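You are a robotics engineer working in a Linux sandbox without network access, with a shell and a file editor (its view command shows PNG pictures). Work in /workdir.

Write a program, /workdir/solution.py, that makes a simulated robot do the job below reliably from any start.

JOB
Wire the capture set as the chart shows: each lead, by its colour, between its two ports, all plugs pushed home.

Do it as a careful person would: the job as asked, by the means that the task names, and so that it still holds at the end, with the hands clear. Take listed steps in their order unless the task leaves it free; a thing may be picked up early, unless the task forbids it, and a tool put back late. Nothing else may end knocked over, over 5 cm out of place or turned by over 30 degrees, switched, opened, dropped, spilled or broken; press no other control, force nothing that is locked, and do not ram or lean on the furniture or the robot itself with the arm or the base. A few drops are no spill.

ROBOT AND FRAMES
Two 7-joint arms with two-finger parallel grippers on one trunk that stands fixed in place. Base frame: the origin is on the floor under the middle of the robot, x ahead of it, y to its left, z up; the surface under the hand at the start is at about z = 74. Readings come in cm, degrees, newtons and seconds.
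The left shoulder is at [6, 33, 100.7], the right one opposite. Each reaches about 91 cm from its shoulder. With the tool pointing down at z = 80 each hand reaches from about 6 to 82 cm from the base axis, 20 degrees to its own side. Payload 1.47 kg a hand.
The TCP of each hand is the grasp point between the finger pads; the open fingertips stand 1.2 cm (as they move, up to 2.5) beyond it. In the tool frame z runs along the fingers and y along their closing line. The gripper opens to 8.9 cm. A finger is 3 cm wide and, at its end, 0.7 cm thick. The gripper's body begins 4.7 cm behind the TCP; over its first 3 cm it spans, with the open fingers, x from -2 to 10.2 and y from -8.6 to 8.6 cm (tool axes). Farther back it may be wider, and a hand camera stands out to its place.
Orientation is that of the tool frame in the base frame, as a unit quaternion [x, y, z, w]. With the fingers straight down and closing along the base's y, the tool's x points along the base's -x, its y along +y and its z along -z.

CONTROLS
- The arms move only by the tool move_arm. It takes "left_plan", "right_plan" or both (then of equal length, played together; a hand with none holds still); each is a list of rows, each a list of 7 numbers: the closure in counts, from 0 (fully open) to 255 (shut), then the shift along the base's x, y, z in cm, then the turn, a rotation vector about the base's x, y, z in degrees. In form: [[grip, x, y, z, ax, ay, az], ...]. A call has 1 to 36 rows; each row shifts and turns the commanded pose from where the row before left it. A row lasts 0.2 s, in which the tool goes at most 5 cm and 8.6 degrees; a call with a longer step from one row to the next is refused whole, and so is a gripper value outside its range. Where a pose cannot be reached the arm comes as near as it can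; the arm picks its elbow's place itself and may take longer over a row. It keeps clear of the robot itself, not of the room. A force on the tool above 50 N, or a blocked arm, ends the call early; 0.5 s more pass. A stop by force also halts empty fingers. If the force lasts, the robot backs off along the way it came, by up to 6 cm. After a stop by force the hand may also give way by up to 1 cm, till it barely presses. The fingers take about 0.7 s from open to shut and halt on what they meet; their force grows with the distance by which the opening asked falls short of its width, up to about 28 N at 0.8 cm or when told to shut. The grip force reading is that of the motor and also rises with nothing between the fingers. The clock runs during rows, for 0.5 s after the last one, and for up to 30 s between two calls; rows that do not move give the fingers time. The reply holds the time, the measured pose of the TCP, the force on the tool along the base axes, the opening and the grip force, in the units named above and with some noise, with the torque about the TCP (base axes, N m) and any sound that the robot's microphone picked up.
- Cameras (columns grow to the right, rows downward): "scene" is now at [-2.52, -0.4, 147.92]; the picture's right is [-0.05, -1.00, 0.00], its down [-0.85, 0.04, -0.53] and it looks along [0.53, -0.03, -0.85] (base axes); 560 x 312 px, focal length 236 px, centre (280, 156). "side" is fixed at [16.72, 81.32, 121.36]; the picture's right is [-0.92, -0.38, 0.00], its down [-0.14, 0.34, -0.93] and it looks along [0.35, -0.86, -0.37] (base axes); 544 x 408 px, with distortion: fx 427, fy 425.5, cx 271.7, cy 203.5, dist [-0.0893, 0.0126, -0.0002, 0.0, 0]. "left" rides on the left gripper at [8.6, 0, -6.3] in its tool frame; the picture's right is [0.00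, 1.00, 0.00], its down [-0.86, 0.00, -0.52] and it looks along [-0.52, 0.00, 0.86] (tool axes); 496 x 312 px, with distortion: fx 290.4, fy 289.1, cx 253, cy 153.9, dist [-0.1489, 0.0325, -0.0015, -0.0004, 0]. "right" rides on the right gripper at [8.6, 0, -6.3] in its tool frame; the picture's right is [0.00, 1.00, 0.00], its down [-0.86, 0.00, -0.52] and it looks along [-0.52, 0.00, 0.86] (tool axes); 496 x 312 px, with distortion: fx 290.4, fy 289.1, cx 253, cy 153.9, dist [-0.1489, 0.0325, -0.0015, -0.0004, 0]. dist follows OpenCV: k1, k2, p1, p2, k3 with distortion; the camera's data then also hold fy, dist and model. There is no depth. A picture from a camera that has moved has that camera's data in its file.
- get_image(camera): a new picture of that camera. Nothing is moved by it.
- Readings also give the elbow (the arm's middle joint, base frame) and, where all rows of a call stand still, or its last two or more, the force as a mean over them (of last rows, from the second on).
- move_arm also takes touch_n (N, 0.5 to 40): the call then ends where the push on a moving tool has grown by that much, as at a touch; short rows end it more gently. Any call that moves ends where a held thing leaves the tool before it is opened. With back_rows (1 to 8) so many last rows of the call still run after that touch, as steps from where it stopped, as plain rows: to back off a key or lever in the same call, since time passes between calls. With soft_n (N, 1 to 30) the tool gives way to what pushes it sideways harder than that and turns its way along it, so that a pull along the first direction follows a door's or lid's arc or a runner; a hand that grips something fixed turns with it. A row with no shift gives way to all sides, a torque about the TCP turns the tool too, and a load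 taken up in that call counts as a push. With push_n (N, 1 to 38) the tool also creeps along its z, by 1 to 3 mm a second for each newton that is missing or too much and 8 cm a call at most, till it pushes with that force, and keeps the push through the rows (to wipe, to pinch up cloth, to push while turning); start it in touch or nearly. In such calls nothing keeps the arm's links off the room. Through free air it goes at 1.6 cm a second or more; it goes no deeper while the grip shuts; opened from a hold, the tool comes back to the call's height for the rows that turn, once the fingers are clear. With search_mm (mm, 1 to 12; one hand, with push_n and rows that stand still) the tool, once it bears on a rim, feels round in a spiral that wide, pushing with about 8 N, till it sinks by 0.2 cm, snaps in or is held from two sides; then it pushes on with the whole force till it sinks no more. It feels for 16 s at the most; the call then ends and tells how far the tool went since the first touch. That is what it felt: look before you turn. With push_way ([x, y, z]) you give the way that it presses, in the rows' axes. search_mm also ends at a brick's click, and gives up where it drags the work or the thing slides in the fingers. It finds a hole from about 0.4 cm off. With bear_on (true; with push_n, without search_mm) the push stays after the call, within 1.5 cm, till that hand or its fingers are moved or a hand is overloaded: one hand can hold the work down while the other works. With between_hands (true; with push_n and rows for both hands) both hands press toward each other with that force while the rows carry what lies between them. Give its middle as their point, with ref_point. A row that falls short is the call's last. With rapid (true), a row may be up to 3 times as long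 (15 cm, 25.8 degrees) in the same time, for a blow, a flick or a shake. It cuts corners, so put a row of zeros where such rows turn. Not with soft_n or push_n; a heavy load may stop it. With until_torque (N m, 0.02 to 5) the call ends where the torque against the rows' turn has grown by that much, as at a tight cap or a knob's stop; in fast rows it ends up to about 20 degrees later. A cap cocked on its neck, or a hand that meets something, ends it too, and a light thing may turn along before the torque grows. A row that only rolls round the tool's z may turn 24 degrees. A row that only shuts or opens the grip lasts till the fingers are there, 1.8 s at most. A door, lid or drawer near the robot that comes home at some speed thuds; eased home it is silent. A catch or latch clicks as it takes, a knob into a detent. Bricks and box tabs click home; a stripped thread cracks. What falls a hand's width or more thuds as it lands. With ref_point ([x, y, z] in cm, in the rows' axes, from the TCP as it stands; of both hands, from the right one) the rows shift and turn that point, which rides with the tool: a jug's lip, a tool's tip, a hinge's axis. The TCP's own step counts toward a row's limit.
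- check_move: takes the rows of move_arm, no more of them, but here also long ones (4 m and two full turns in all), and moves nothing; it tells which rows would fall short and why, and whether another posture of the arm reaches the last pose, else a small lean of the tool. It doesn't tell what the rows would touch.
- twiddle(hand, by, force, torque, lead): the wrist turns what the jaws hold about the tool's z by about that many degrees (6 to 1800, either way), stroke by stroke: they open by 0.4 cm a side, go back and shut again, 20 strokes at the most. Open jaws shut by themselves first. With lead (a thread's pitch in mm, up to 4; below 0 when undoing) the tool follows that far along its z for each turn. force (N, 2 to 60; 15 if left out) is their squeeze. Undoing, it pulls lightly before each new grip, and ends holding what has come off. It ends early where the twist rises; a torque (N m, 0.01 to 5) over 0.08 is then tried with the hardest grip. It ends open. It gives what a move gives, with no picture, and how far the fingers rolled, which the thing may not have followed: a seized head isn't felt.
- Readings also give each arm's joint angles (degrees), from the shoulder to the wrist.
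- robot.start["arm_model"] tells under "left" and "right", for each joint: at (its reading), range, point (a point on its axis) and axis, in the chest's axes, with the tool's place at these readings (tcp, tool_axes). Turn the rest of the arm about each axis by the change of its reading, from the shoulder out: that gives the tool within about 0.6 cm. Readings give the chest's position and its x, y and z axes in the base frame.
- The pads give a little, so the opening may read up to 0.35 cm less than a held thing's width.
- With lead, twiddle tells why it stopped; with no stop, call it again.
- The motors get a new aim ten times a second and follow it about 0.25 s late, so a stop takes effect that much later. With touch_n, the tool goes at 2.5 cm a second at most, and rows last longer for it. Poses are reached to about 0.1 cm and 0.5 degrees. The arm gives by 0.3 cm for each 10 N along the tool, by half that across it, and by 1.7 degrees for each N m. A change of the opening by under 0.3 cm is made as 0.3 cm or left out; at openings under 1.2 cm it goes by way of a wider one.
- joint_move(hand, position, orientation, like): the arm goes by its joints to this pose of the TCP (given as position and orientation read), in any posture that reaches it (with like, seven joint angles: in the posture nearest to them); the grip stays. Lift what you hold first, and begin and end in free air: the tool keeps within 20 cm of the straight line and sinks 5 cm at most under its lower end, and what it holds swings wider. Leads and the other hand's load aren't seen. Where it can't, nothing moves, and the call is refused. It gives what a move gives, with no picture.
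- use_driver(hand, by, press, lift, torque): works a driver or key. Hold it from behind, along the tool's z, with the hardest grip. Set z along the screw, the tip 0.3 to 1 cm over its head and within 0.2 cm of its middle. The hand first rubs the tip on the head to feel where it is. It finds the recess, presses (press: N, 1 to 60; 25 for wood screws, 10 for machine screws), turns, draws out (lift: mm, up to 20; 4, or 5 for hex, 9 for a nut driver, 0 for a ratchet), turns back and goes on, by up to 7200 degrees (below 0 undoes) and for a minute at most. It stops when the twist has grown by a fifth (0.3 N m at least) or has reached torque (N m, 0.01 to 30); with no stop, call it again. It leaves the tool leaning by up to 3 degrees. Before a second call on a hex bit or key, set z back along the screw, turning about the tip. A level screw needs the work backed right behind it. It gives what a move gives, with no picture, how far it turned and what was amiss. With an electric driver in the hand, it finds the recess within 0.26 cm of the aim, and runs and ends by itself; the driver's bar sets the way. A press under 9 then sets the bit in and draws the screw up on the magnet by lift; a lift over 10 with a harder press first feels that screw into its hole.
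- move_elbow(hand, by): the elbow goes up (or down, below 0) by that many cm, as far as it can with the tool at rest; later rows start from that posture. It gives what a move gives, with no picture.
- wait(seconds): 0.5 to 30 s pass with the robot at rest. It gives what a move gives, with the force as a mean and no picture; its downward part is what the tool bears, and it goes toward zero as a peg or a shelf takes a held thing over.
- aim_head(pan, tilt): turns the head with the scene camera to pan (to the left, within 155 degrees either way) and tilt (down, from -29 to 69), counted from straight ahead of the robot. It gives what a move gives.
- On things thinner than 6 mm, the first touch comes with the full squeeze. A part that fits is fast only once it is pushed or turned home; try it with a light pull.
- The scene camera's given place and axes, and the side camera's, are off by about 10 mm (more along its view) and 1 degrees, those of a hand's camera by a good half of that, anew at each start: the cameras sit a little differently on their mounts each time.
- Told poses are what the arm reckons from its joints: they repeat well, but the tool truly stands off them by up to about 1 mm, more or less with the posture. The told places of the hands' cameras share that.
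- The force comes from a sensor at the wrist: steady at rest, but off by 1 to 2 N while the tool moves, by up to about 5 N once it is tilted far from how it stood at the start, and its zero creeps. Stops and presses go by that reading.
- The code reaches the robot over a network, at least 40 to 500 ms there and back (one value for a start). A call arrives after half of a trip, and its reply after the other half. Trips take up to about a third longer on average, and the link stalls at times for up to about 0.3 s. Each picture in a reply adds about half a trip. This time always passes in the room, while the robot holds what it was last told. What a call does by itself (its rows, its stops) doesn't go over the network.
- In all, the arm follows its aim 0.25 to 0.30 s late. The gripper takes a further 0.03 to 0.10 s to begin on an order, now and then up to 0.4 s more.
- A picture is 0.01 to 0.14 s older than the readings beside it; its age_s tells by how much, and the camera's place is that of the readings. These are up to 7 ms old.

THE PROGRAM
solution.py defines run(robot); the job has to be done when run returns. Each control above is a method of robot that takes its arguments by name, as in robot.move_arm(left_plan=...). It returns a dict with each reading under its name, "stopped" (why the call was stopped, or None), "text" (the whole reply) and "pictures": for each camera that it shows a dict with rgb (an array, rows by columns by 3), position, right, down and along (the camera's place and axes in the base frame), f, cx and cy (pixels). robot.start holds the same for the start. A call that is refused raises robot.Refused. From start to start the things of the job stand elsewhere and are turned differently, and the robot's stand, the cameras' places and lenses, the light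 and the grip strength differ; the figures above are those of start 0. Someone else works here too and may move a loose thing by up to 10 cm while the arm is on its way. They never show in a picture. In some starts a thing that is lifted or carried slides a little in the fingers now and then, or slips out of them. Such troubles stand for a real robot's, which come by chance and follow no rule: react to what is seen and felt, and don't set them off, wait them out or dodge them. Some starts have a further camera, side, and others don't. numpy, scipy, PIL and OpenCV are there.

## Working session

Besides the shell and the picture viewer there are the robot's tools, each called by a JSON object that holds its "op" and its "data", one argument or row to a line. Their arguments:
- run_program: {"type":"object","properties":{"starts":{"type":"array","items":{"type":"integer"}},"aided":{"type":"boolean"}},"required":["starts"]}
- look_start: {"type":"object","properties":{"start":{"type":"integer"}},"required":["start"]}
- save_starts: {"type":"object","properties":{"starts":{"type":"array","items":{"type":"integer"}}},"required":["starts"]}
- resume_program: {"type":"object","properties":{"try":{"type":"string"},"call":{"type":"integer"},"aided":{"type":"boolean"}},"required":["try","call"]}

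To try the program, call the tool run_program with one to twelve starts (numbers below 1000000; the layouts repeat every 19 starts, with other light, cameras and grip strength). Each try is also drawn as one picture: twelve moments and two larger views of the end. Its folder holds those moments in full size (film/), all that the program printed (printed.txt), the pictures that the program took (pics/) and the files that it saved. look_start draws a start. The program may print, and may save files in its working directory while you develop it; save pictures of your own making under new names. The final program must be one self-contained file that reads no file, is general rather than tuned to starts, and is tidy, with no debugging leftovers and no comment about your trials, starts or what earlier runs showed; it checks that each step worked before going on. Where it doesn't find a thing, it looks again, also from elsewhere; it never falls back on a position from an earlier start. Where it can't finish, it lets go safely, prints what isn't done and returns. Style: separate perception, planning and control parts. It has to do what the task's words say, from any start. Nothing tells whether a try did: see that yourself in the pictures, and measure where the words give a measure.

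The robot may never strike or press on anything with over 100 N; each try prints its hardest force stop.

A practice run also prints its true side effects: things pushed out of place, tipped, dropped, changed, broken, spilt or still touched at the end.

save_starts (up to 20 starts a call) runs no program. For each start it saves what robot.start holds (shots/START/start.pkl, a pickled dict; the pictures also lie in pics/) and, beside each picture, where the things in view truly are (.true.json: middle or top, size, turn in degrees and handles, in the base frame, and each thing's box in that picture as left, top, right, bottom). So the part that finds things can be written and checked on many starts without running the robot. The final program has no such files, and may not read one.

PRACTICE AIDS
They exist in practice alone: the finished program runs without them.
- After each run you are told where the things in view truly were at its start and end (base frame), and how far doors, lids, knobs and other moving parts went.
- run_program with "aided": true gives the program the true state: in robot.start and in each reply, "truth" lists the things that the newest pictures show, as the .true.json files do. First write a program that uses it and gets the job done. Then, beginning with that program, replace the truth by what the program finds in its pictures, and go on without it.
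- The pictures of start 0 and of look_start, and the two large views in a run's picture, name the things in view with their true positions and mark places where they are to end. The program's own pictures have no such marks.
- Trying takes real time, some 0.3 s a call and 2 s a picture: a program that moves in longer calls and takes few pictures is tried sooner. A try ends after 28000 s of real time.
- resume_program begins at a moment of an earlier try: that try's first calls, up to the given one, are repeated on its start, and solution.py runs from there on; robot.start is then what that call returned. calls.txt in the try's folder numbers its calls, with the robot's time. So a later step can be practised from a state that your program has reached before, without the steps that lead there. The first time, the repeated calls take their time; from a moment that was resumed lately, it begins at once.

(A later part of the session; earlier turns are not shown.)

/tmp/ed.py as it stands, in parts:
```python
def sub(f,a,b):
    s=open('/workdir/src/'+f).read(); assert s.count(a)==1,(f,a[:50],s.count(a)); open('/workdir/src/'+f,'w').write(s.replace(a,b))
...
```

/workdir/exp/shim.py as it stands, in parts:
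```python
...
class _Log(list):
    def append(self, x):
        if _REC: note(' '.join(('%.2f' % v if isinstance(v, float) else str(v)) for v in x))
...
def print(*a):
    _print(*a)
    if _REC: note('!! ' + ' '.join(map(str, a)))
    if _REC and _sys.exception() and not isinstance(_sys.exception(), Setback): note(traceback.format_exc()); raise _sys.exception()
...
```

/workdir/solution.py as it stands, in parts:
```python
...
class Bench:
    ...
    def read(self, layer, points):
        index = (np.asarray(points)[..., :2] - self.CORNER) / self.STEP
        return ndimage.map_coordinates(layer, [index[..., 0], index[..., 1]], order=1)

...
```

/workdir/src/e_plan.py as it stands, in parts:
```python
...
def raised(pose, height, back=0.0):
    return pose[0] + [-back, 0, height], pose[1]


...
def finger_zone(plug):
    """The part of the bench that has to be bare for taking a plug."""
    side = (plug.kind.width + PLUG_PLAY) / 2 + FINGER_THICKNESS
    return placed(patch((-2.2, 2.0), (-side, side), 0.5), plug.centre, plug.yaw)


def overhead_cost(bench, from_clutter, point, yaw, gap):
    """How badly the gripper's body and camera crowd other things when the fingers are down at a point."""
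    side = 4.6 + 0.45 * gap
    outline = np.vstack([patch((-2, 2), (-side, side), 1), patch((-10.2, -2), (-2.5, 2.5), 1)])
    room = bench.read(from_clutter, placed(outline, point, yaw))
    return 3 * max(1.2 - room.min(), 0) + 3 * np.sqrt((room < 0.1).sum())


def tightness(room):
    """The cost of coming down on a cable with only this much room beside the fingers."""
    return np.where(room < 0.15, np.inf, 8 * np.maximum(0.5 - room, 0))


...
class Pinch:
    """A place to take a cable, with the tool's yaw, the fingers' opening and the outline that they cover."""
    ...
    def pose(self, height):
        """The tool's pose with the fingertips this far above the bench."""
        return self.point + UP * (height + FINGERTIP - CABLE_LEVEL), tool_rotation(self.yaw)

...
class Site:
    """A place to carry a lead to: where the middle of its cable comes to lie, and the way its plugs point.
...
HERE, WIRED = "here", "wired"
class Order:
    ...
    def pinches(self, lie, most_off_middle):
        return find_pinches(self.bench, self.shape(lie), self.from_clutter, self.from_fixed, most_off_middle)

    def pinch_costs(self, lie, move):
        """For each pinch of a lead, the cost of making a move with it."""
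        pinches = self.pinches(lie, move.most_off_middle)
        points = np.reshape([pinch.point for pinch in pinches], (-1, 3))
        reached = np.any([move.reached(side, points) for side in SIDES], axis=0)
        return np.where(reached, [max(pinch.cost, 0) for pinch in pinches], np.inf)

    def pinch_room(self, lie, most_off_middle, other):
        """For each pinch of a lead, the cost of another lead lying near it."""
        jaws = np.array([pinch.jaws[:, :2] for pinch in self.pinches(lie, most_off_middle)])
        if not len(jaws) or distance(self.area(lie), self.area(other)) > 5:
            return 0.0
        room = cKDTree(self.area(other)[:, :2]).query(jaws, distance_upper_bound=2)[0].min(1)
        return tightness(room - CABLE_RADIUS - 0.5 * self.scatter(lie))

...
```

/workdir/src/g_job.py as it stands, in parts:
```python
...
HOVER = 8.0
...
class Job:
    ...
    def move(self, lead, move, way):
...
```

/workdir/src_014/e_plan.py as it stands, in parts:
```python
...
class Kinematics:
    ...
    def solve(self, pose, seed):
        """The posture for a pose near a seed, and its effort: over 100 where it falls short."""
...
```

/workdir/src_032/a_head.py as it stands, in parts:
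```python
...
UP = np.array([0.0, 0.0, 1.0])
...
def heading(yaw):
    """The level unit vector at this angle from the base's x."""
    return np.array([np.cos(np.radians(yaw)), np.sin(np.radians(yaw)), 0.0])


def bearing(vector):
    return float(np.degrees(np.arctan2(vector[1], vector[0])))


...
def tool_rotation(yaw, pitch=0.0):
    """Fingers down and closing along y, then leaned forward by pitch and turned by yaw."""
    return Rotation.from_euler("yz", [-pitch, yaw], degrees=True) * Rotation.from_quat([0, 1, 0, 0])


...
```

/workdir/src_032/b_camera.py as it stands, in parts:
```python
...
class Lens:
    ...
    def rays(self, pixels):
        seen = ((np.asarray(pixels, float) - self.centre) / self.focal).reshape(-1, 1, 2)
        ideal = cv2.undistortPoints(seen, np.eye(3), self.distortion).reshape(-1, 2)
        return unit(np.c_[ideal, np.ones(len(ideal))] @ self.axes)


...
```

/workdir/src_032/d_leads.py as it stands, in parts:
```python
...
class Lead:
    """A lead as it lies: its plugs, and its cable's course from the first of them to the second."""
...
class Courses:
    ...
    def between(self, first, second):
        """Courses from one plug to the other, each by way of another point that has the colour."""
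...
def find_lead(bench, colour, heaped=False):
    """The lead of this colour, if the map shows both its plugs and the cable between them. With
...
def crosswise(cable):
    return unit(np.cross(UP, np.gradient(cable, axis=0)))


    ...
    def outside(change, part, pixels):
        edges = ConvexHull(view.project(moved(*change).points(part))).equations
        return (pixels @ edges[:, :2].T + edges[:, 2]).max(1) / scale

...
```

View /workdir/v/a.png

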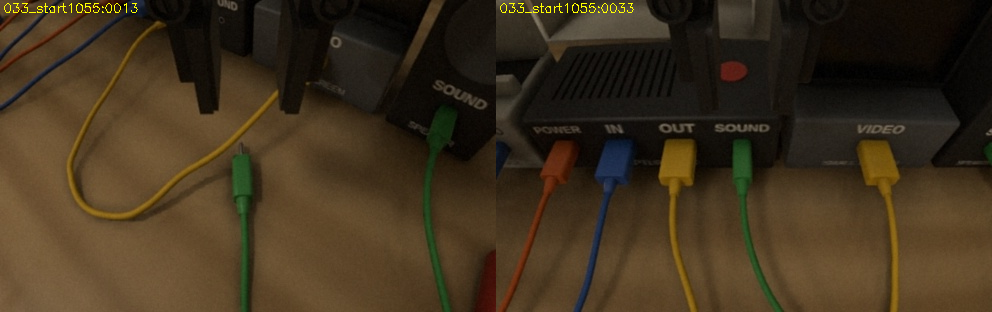

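```bash
cd /workdir; cat src/b_camera.py src/c_ports.py; awk 'length>120{print FILENAME":"FNR": "length}' src/*.py | grep -v xx | wc -l
```

```text
# ======================================================================================
# Perception: cameras
# ======================================================================================


class Lens:
    """A camera at a place: maps points to pixels and pixels to rays."""

    def __init__(self, picture, origin, axes):
        self.origin, self.axes = origin, axes
        self.focal = np.array([picture["f"], picture.get("fy", picture["f"])], float)
        self.centre = np.array([picture["cx"], picture["cy"]], float)
        self.distortion = np.array(picture.get("dist", np.zeros(5)), float)

    def project(self, points):
        local = (np.asarray(points, float) - self.origin) @ self.axes.T
        depth = np.maximum(local[..., 2], 1e-3)
        x, y = local[..., 0] / depth, local[..., 1] / depth
        r2 = np.minimum(x * x + y * y, 2.0)
        k1, k2, p1, p2, k3 = self.distortion
        radial = 1 + r2 * (k1 + r2 * (k2 + r2 * k3))
        u = x * radial + 2 * p1 * x * y + p2 * (r2 + 2 * x * x)
        v = y * radial + p1 * (r2 + 2 * y * y) + 2 * p2 * x * y
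        return np.stack([u, v], -1) * self.focal + self.centre

    def rays(self, pixels):
        seen = ((np.asarray(pixels, float) - self.centre) / self.focal).reshape(-1, 1, 2)
        ideal = cv2.undistortPoints(seen, np.eye(3), self.distortion).reshape(-1, 2)
        return unit(np.c_[ideal, np.ones(len(ideal))] @ self.axes)


def told_place(picture):
    return np.array(picture["position"], float), np.array([picture[k] for k in ("right", "down", "along")], float)


def remounted(origin, axes, error):
    """A camera's place after a mount error: a shift and a turn, both in the camera's axes."""
    return origin + error[:3] @ axes, Rotation.from_rotvec(error[3:], degrees=True).as_matrix().T @ axes


def read_pixels(image, pixels):
    return ndimage.map_coordinates(image, [pixels[..., 1], pixels[..., 0]], order=1)


def finger_outline(shut):
    """Points on the fingers' outline as the hand camera sees it, in tool axes, with the edge's
    direction and the direction out of the finger at each."""
    edges = [((1.605, 0.33, 0.0), (1.605, 0.57, 0.0), (0, 0, 1), 4),
             ((1.605, 0.69, -0.2), (1.61, 0.69, -0.85), (0, 1, 0), 6),
             ((0.805, 1.39, -1.31), (0.82, 1.39, -2.91), (0, 1, 0), 8)]
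    if shut:
        edges += [((0.8, 0.9, -0.91), (0.8, 1.2, -0.91), (0, 0, 1), 4)]
        tip = np.array([0, -0.087, 2.24])
    else:
        edges += [((1.06, 0, 0.115), (-0.94, 0, 0.1), (0, -1, 0), 8),
                  ((-1.47, 0, -0.43), (-1.46, 0, -2.03), (0, -1, 0), 8)]
        tip = np.array([0.01, FULLY_OPEN / 2 + 0.038, 1.035])
    points = np.vstack([np.linspace(a, b, n) + tip for a, b, _, n in edges])
    along = np.vstack([np.tile(np.subtract(b, a), (n, 1)) for a, b, _, n in edges])
    outward = np.vstack([np.tile(way, (n, 1)) for _, _, way, n in edges])
    return [np.vstack([part, part * [1, -1, 1]]) for part in (points, along, outward)]


def nearest_edge(image, pixels, normals, reach):
    """Where the image brightens most steeply along each normal."""
    steps = np.arange(-reach, reach + 0.01, 0.25)
    slope = np.gradient(read_pixels(image, pixels[:, None] + steps[:, None] * normals[:, None]), axis=1)
    near_peak = np.abs(steps - steps[slope.argmax(1)][:, None]) < 2.5
    weight = np.clip(slope - slope.max(1, keepdims=True) / 2, 0, None) * near_peak + 1e-9
    return pixels + normals * ((weight * steps).sum(1) / weight.sum(1))[:, None]


def find_mount_error(open_picture, shut_picture):
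    """How a hand camera sits off its usual mount, from the outline of its own fingers; None where
    the outline was not found."""
    pictures, outlines = (open_picture, shut_picture), (finger_outline(shut=False), finger_outline(shut=True))
    images = [cv2.GaussianBlur(p["rgb"].max(2).astype(float), (0, 0), 0.8) for p in pictures]

    def drawn(guess):
        lens = Lens(open_picture, *remounted(CAMERA_ORIGIN, CAMERA_AXES, guess[:6]))
        for points, along, outward in outlines:
            pixels = lens.project(points)
            normals = unit(lens.project(points + 0.01 * along) - pixels)[:, ::-1] * [1, -1]
            normals *= np.sign(((lens.project(points + 0.01 * outward) - pixels) * normals).sum(1))[:, None]
            yield pixels + guess[6] * normals, normals

    shifts = np.mgrid[-50:51:2, -50:51:2].reshape(2, -1).T[:, None]

    def best_shift(depth):
        contrast = 0
        for image, (pixels, normals) in zip(images, drawn(np.array([0, 0, depth, 0, 0, 0, 0]))):
            outer, inner = (np.log(10 + read_pixels(image, pixels + shifts + k * normals)) for k in (3, -3))
            contrast = contrast + np.clip(outer - inner, 0, 0.5).sum(1)
        sideways = -shifts[contrast.argmax(), 0] * (np.linalg.norm(CAMERA_ORIGIN) - depth) / open_picture["f"]
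        return contrast.max(), [*sideways, depth, 0, 0, 0, 0]

    guess = np.array(max(best_shift(depth) for depth in np.arange(-2, 3.1, 0.25))[1])
    for reach in (10, 8, 6, 3, 3):
        edges = [(nearest_edge(image, pixels, normals, reach), normals)
                 for image, (pixels, normals) in zip(images, drawn(guess))]

        def misses(trial):
            offsets = [((pixels - edge) * normals).sum(1) for (pixels, _), (edge, normals) in zip(drawn(trial), edges)]
            return np.concatenate(offsets + [trial * [0.2, 0.2, 0.2, 0.3, 0.3, 0.3, reach / 10]])

        fit = least_squares(misses, guess, loss="cauchy", f_scale=reach / 12)
        guess = fit.x
    return guess[:6] if np.median(np.abs(fit.fun)) < 0.4 else None


def told_mount_error(picture, tool_pose):
    """By how much a picture's own data already put its camera off the usual mount, beyond their noise."""
    mount = tool_pose[1].inv().apply(told_place(picture)[0] - tool_pose[0])
    shift = CAMERA_AXES @ (mount - CAMERA_ORIGIN)
    return np.r_[np.where(np.abs(shift) > (0.2, 0.2, 0.08), shift, 0), 0, 0, 0]


def chroma(rgb):
    """Two colour ratios that do not change with brightness."""
    level = np.log(cv2.GaussianBlur(rgb.astype(np.float32), (0, 0), 0.6) + 6)
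    return np.dstack([level[..., 0] - level[..., 1], level[..., 1] - level[..., 2]])


def bench_colour(picture, point):
    """The chroma of the bench top around a point on it."""
    pixels = Lens(picture, *told_place(picture)).project(point + patch((-5, 8), (-20, 20), 0.3))
    return np.array([np.median(read_pixels(layer, pixels)) for layer in np.moveaxis(chroma(picture["rgb"]), 2, 0)])


def past_the_fingers(first, second):
    """One picture out of two from the same place, in which the dark fingers hide different parts."""
    brighter = cv2.blur(first["rgb"].max(2), (3, 3)) > cv2.blur(second["rgb"].max(2), (3, 3))
    return {**first, "rgb": np.where(brighter[..., None], first["rgb"], second["rgb"])}


LEAD_TINTS = {  # lowest and highest hue, faintest and full strength, all counted from the bench top's colour
    "orange": (4, 52, 0.2, 0.5),
    "yellow": (72, 110, 0.24, 0.75),
    "green": (125, 190, 0.22, 0.8),
    "blue": (222, 265, 0.5, 1.05),
}


class View(Lens):
    """A picture, taken from its true place. For each pixel, shares tells how much of it has each
    lead's colour, and bare whether it shows the bench top."""

    def __init__(self, picture, mount_error, bench_chroma):
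        super().__init__(picture, *remounted(*told_place(picture), mount_error))
        self.rgb = picture["rgb"]
        self.level = np.log(self.rgb.mean(2, dtype=np.float32) + 10)
        tint = chroma(self.rgb) - bench_chroma
        strength = np.linalg.norm(tint, axis=2)
        hue = np.degrees(np.arctan2(tint[..., 1], tint[..., 0])) % 360
        lit = self.rgb.max(2) > 0.35 * np.percentile(self.rgb.max(2), 70)
        red = ndimage.binary_dilation((tint[..., 0] > 0.68) & ((hue < 18) | (hue > 300)), iterations=3)
        self.bare = (strength < 0.2) * 1.0
        self.shares = {colour: np.minimum(strength / full, 1) * (lit & ~red & (strength > faint) & (hue > low) & (hue < high))
                       for colour, (low, high, faint, full) in LEAD_TINTS.items()}

    def sample(self, image, points):
        return read_pixels(image, self.project(points))

    def sees(self, points, margin=4):
        pixels = self.project(points)
        return ((pixels > margin) & (pixels < np.array(self.rgb.shape[1::-1]) - 1 - margin)).all(-1)


# ======================================================================================
# Perception: the ports and the chart
# ======================================================================================


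@dataclass(eq=False)
class Port:
    """A port. The plug in it, if any, is home while it is seen to stand out by less than leeway."""
    place: np.ndarray
    is_round: bool
    filled: bool = False
    snapped: bool = False
    leeway: float = -np.inf

    def set_filled(self, filled, snapped=False):
        self.filled, self.snapped, self.leeway = filled, snapped, -np.inf


def face_grid(x, ys, zs):
    y, z = np.meshgrid(ys, zs)
    return np.dstack([np.full_like(y, x), y, z])


def find_face(views, table, candidates):
    """The x of the devices' fronts: the upright plane on which neighbouring views agree best."""
    details = [ndimage.gaussian_filter(v.level, 0.8) - ndimage.gaussian_filter(v.level, 3) for v in views]
    heights = table + np.arange(0.5, 5.5, 0.08)

    def agreement(x):
        total = 0.0
        for (a, first), (b, second) in itertools.pairwise(zip(views, details)):
            grid = face_grid(x, (a.origin[1] + b.origin[1]) / 2 + np.arange(-9, 9, 0.08), heights)
            p, q = (np.diff(view.sample(image, grid), axis=1) for view, image in ((a, first), (b, second)))
            total += (p * q).sum() / np.sqrt((p * p).sum() * (q * q).sum() + 1e-9)
        return total

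    rough = max(candidates, key=agreement)
    return float(max(rough + np.arange(-0.2, 0.21, 0.04), key=agreement))


def port_likeness(face, scale, half_width, is_round):
    """For each point of a picture of the fronts: the share of its surroundings that is explained by
    a dark hole with a light rim."""
    z, y = np.mgrid[-0.75:0.751:1 / scale, -half_width - 0.7:half_width + 0.701:1 / scale]
    y -= y.mean()
    outside = np.hypot(y, z) - half_width if is_round else np.maximum(np.abs(y) - half_width, np.abs(z) - 0.27)
    hole, rim = (ndimage.gaussian_filter(m.astype(float), 0.08 * scale) for m in (outside < 0, abs(outside - 0.06) < 0.06))
    basis = np.linalg.qr(np.stack([p.ravel() for p in (np.ones_like(y), y, z, rim - hole, rim + hole)], 1))[0]
    parts = [cv2.filter2D(face, -1, column.reshape(y.shape)) for column in basis.T]
    spread = cv2.filter2D(face * face, -1, np.ones_like(y)) - sum(part ** 2 for part in parts[:3])
    right_way = parts[3] * np.sign(basis[:, 3] @ (rim - hole).ravel()) > 0
    return right_way * (parts[3] ** 2 + parts[4] ** 2) / (spread + 1e-4 * y.size)


def find_ports(views, face_x, table, count):
    """The row of ports on the devices' fronts, from left to right; None unless that many show."""
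    scale = 20
    stands = [view.origin[1] for view in views]
    ys = np.arange(max(stands) + 14, min(stands) - 14, -1 / scale)
    zs = table + np.arange(0.5, 6.0, 1 / scale)
    grid = face_grid(face_x, ys, zs)
    weights = [view.sees(grid) * np.exp(-((ys - view.origin[1]) / 7) ** 2) + 1e-9 for view in views]
    face = sum(w * view.sample(view.level, grid) for w, view in zip(weights, views)) / sum(weights)
    face = ndimage.gaussian_filter(face, 0.05 * scale)

    shapes = [(0.2, True), (0.66, False), (0.76, False)]
    likeness = np.array([port_likeness(face, scale, *shape) for shape in shapes])
    best = likeness.max(0)
    peaks = np.argwhere((best == ndimage.maximum_filter(best, (scale, 2 * scale))) & (best > 0.3))
    rows = [sorted((tuple(p) for p in peaks if abs(p[0] - row) <= 0.2 * scale), key=lambda p: -best[p])[:count]
            for row in peaks[:, 0]]
    row = max(rows, key=lambda found: sum(best[p] for p in found), default=[])
    if len(row) < count:
        return None
    height = np.mean([zs[p[0]] for p in row])
    return [Port(np.array([face_x, ys[p[1]], height]), shapes[likeness[:, p[0], p[1]].argmax()][1])
            for p in sorted(row, key=lambda p: p[1])]


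CHART_HUES = {"blue": (205, 270), "green": (110, 180), "orange": (0, 56), "yellow": (60, 100)}


def bracket_ends(line):
    """The upper ends of the two legs of a bracket, as pixels; None if it is no bracket."""
    v, u = np.nonzero(line)
    upper = v <= v.min() + 0.5 * np.ptp(v)
    columns = np.unique(u[upper])
    if len(columns) < 2 or np.diff(columns).max() < 8:
        return None
    left = u <= columns[np.diff(columns).argmax()]
    tops = [leg & (v <= v[leg].min() + 3) for leg in (upper & left, upper & ~left)]
    return [(u[top].mean(), v[top].mean()) for top in tops]


def read_chart(picture):
    """For each colour, the numbers of its two ports, counted from the left; None if unreadable.
    The chart draws each lead as a bracket that hangs from its two ports."""
    rgb = np.ascontiguousarray(picture["rgb"] if picture["down"][2] < 0 else picture["rgb"][::-1, ::-1])
    tint = cv2.GaussianBlur(chroma(rgb), (0, 0), 0.8) - chroma(cv2.medianBlur(rgb, 25))
    strength = np.linalg.norm(tint, axis=2) * (cv2.medianBlur(rgb.max(2), 25) > 0.5 * np.median(rgb.max(2)))
    hue = np.degrees(np.arctan2(tint[..., 1], tint[..., 0])) % 360

    ends, region = [], np.ones(hue.shape, bool)
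    for colour, (low, high) in CHART_HUES.items():
        own = strength * (region & (hue > low) & (hue < high))
        line = own > 0.5 * np.sort(own, axis=None)[-100]
        labels = ndimage.label(ndimage.binary_dilation(line, iterations=5))[0]
        line &= labels == np.bincount(labels[line], minlength=1).argmax()
        pair = bracket_ends(line) if line.any() else None
        if pair is None:
            return None
        ends += [(*end, colour) for end in pair]
        rows = np.flatnonzero(line.any(1))
        if colour == "blue":
            region[:max(rows[0] - 25, 0)] = region[rows[-1] + 20:] = False
    ends.sort()
    u, v = np.array([end[:2] for end in ends]).T
    if np.diff(u).min() < 5 or np.abs(np.polyval(np.polyfit(u, v, 1), u) - v).max() > 7:
        return None
    return {colour: [k for k, end in enumerate(ends) if end[2] == colour] for colour in KINDS}


16
```

```bash
cd /workdir; cat > build.sh <<'E'
#!/bin/sh
cd /workdir
python3 - "$1" <<'P'
import sys,glob,re,ast
text="\n\n\n".join(open(f).read().strip("\n") for f in sorted(glob.glob("src/[a-y]_*.py")))+"\n"
if sys.argv[1]=="final":
    text="".join(l for l in text.splitlines(True) if "DEBUG" not in l)
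else:
    text+="".join(open(f).read() for f in ["exp/shim.py",*filter(None,sys.argv[1:])])
ast.parse(text); open("solution.py","w").write(text); print(text.count("\n"),"lines")
P
E
cat > exp/lint.py <<'E'
import ast,re,collections
s=open('/workdir/solution.py').read(); t=ast.parse(s)
names=collections.Counter(re.findall(r'\w+',re.sub(r'""".*?"""','',s,flags=re.S)))
for n in ast.walk(t):
    if isinstance(n,(ast.FunctionDef,ast.ClassDef)) and names[n.name]<2 and n.name not in('run','__init__'): print('unused def',n.name)
    if isinstance(n,(ast.Import,ast.ImportFrom)):
        for a in n.names:
            if names[(a.asname or a.name).split('.')[0]]<2: print('unused import',a.name)
    if isinstance(n,ast.FunctionDef):
        st={x.id for x in ast.walk(n) if isinstance(x,ast.Name) and isinstance(x.ctx,ast.Store)}|{a.arg for a in n.args.args}
        ld={x.id for x in ast.walk(n) if isinstance(x,ast.Name) and not isinstance(x.ctx,ast.Store)}
        for v in st-ld-{'_','self'}: print('unused local',n.name,v)
    if isinstance(n,ast.Attribute) and isinstance(n.ctx,ast.Store) and names[n.attr]<2: print('unused attr',n.attr)
for n in t.body:
    if isinstance(n,ast.Assign):
        for x in ast.walk(n):
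            if isinstance(x,ast.Name) and isinstance(x.ctx,ast.Store) and names[x.id]<2: print('unused const',x.id)
for i,l in enumerate(s.splitlines(),1):
    if len(l)>120: print(i,len(l),l.strip())
if re.search(r'\n\n\n\n',s): print('4 newlines at',[s[:m.start()].count('\n') for m in re.finditer(r'\n\n\n\n',s)])
import builtins
defined={x.id for x in ast.walk(t) if isinstance(x,ast.Name) and isinstance(x.ctx,ast.Store)}|{n.name for n in ast.walk(t) if isinstance(n,(ast.FunctionDef,ast.ClassDef,ast.ExceptHandler))}|{a.arg for a in ast.walk(t) if isinstance(a,ast.arg)}|{(a.asname or a.name).split('.')[0] for n in ast.walk(t) if isinstance(n,(ast.Import,ast.ImportFrom)) for a in n.names}|set(dir(builtins))
print('undefined',{x.id for x in ast.walk(t) if isinstance(x,ast.Name)}-defined)
E
./build.sh final; python3 exp/lint.py
```

```text
2040 lines
unused def rays
unused local courses bench
unused local courses lead
unused local courses from_clutter
unused local way_back lead
264 126 self.shares = {colour: np.minimum(strength / full, 1) * (lit & ~red & (strength > faint) & (hue > low) & (hue < high))
321 123 hole, rim = (ndimage.gaussian_filter(m.astype(float), 0.08 * scale) for m in (outside < 0, abs(outside - 0.06) < 0.06))
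672 124 return Lead(lead.colour, lead.plugs, lead.cable + ndimage.gaussian_filter1d(shifts, 2)[:, None] * crosswise(lead.cable))
734 124 return 0.5 - 0.5 * np.tanh(np.minimum(outside(trial, body, pixels), outside(trial, boot, pixels)) / blur) - seen
828 127 step = np.degrees(effects @ np.linalg.solve(effects.transpose(0, 2, 1) @ effects + np.eye(6), miss[..., None]))[..., 0]
980 126 cost = 0.4 * min(off_middle, 4 + 0.2 * off_middle) + tightness(room) + tightness(own_room + 0.25) - 0.5 * own_room
982 128 pinches += [Pinch(point, yaw, gap, jaws, off_middle, cost + overhead_cost(bench, from_clutter, point, yaw, gap))
992 130 return max(plugs, key=lambda plug: min(bench.read(room, finger_zone(plug)).min(), 3) - 0.1 * abs(plug.centre - port.place)[1])
1052 129 peel = [(start + np.dot(shares, [to_plugs, aside * heading(bearing(to_plugs) + 90), UP * top]), tool_rotation(pinch.yaw))
1113 122 choices = [Site(np.array([face - back, end + side * beyond, level]), side * yaw) for back in (23.5, 22, 20.5)]
1294 123 pinching = self.pinch_costs(lie, move) + sum(self.pinch_room(lie, move.most_off_middle, other) for other in others)
1326 122 queue, done, ties = [(0.0, 0, 0.0, tuple((colour, HERE) for colour in self.leads), ())], set(), itertools.count(1)
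1685 124 if not any(port.filled for port in self.ports[colour]) and (lead := find_lead(self.bench, colour, heaped=True)):
1862 124 looks = {aside: raised((pose[0] + aside * heading(plug.yaw + 90), pose[1]), HOVER + 2) for aside in (13, -13, 9, -9, 0)}
undefined set()
```

```bash
cd /workdir; cat > /tmp/e2.py <<'E'
exec(open('/tmp/ed.py').read())
between('b_camera.py','\n    def rays(self','\n\ndef told_place','')
sub('b_camera.py','"""A camera at a place: maps points to pixels and pixels to rays."""','"""A camera at a place: maps points to pixels."""')
sub('b_camera.py','''        self.shares = {colour: np.minimum(strength / full, 1) * (lit & ~red & (strength > faint) & (hue > low) & (hue < high))
''','''        tinted = strength * (lit & ~red)
        self.shares = {colour: np.minimum(tinted / full, 1) * ((tinted > faint) & (hue > low) & (hue < high))
''')
sub('c_ports.py','''    hole, rim = (ndimage.gaussian_filter(m.astype(float), 0.08 * scale) for m in (outside < 0, abs(outside - 0.06) < 0.06))
''','''    hole, rim = (ndimage.gaussian_filter(mask.astype(float), 0.08 * scale)
                 for mask in (outside < 0, abs(outside - 0.06) < 0.06))
''')
sub('d_leads.py','''    return Lead(lead.colour, lead.plugs, lead.cable + ndimage.gaussian_filter1d(shifts, 2)[:, None] * crosswise(lead.cable))
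''','''    return replace(lead, cable=lead.cable + ndimage.gaussian_filter1d(shifts, 2)[:, None] * crosswise(lead.cable))
''')
sub('d_leads.py','''            return 0.5 - 0.5 * np.tanh(np.minimum(outside(trial, body, pixels), outside(trial, boot, pixels)) / blur) - seen
''','''            beyond = np.minimum(outside(trial, body, pixels), outside(trial, boot, pixels))
            return 0.5 - 0.5 * np.tanh(beyond / blur) - seen
''')
sub('e_plan.py','''        step = np.degrees(effects @ np.linalg.solve(effects.transpose(0, 2, 1) @ effects + np.eye(6), miss[..., None]))[..., 0]
''','''        damped = effects.transpose(0, 2, 1) @ effects + np.eye(6)
        step = np.degrees(effects @ np.linalg.solve(damped, miss[..., None]))[..., 0]
''')
sub('e_plan.py','''            cost = 0.4 * min(off_middle, 4 + 0.2 * off_middle) + tightness(room) + tightness(own_room + 0.25) - 0.5 * own_room
            if np.isfinite(cost):
                pinches += [Pinch(point, yaw, gap, jaws, off_middle, cost + overhead_cost(bench, from_clutter, point, yaw, gap))
                            for yaw in (along, along + 180)]
''','''            cost = (0.4 * min(off_middle, 4 + 0.2 * off_middle) + tightness(room)
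                    + tightness(own_room + 0.25) - 0.5 * own_room)
            if np.isfinite(cost):
                for yaw in (along, along + 180):
                    overhead = overhead_cost(bench, from_clutter, point, yaw, gap)
                    pinches.append(Pinch(point, yaw, gap, jaws, off_middle, cost + overhead))
''')
sub('e_plan.py','''    return max(plugs, key=lambda plug: min(bench.read(room, finger_zone(plug)).min(), 3) - 0.1 * abs(plug.centre - port.place)[1])
''','''
    def worth(plug):
        return min(bench.read(room, finger_zone(plug)).min(), 3) - 0.1 * abs(plug.centre - port.place)[1]

    return max(plugs, key=worth)
''')
sub('e_plan.py','''        peel = [(start + np.dot(shares, [to_plugs, aside * heading(bearing(to_plugs) + 90), UP * top]), tool_rotation(pinch.yaw))
''','''        rise = [to_plugs, aside * heading(bearing(to_plugs) + 90), UP * top]
        peel = [(start + np.dot(shares, rise), tool_rotation(pinch.yaw))
''')
sub('e_plan.py','''            choices = [Site(np.array([face - back, end + side * beyond, level]), side * yaw) for back in (23.5, 22, 20.5)]
''','''            choices = [Site(np.array([face - back, end + side * beyond, level]), side * yaw)
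                       for back in (23.5, 22, 20.5)]
''')
sub('e_plan.py','''        pinching = self.pinch_costs(lie, move) + sum(self.pinch_room(lie, move.most_off_middle, other) for other in others)
''','''        pinching = (self.pinch_costs(lie, move)
                    + sum(self.pinch_room(lie, move.most_off_middle, other) for other in others))
''')
sub('e_plan.py','''        queue, done, ties = [(0.0, 0, 0.0, tuple((colour, HERE) for colour in self.leads), ())], set(), itertools.count(1)
''','''        done, ties = set(), itertools.count(1)
        queue = [(0.0, 0, 0.0, tuple((colour, HERE) for colour in self.leads), ())]
''')
sub('g_job.py','''            if not any(port.filled for port in self.ports[colour]) and (lead := find_lead(self.bench, colour, heaped=True)):
''','''            loose = not any(port.filled for port in self.ports[colour])
            if loose and (lead := find_lead(self.bench, colour, heaped=True)):
''')
sub('g_job.py','''    looks = {aside: raised((pose[0] + aside * heading(plug.yaw + 90), pose[1]), HOVER + 2) for aside in (13, -13, 9, -9, 0)}
''','''    looks = {aside: raised((pose[0] + aside * heading(plug.yaw + 90), pose[1]), HOVER + 2)
             for aside in (13, -13, 9, -9, 0)}
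''')
E
python3 /tmp/e2.py; ./build.sh final; python3 exp/lint.py; ./build.sh
```

```text
2051 lines
unused local courses lead
unused local courses from_clutter
unused local courses bench
unused local way_back lead
undefined set()
2138 lines
```

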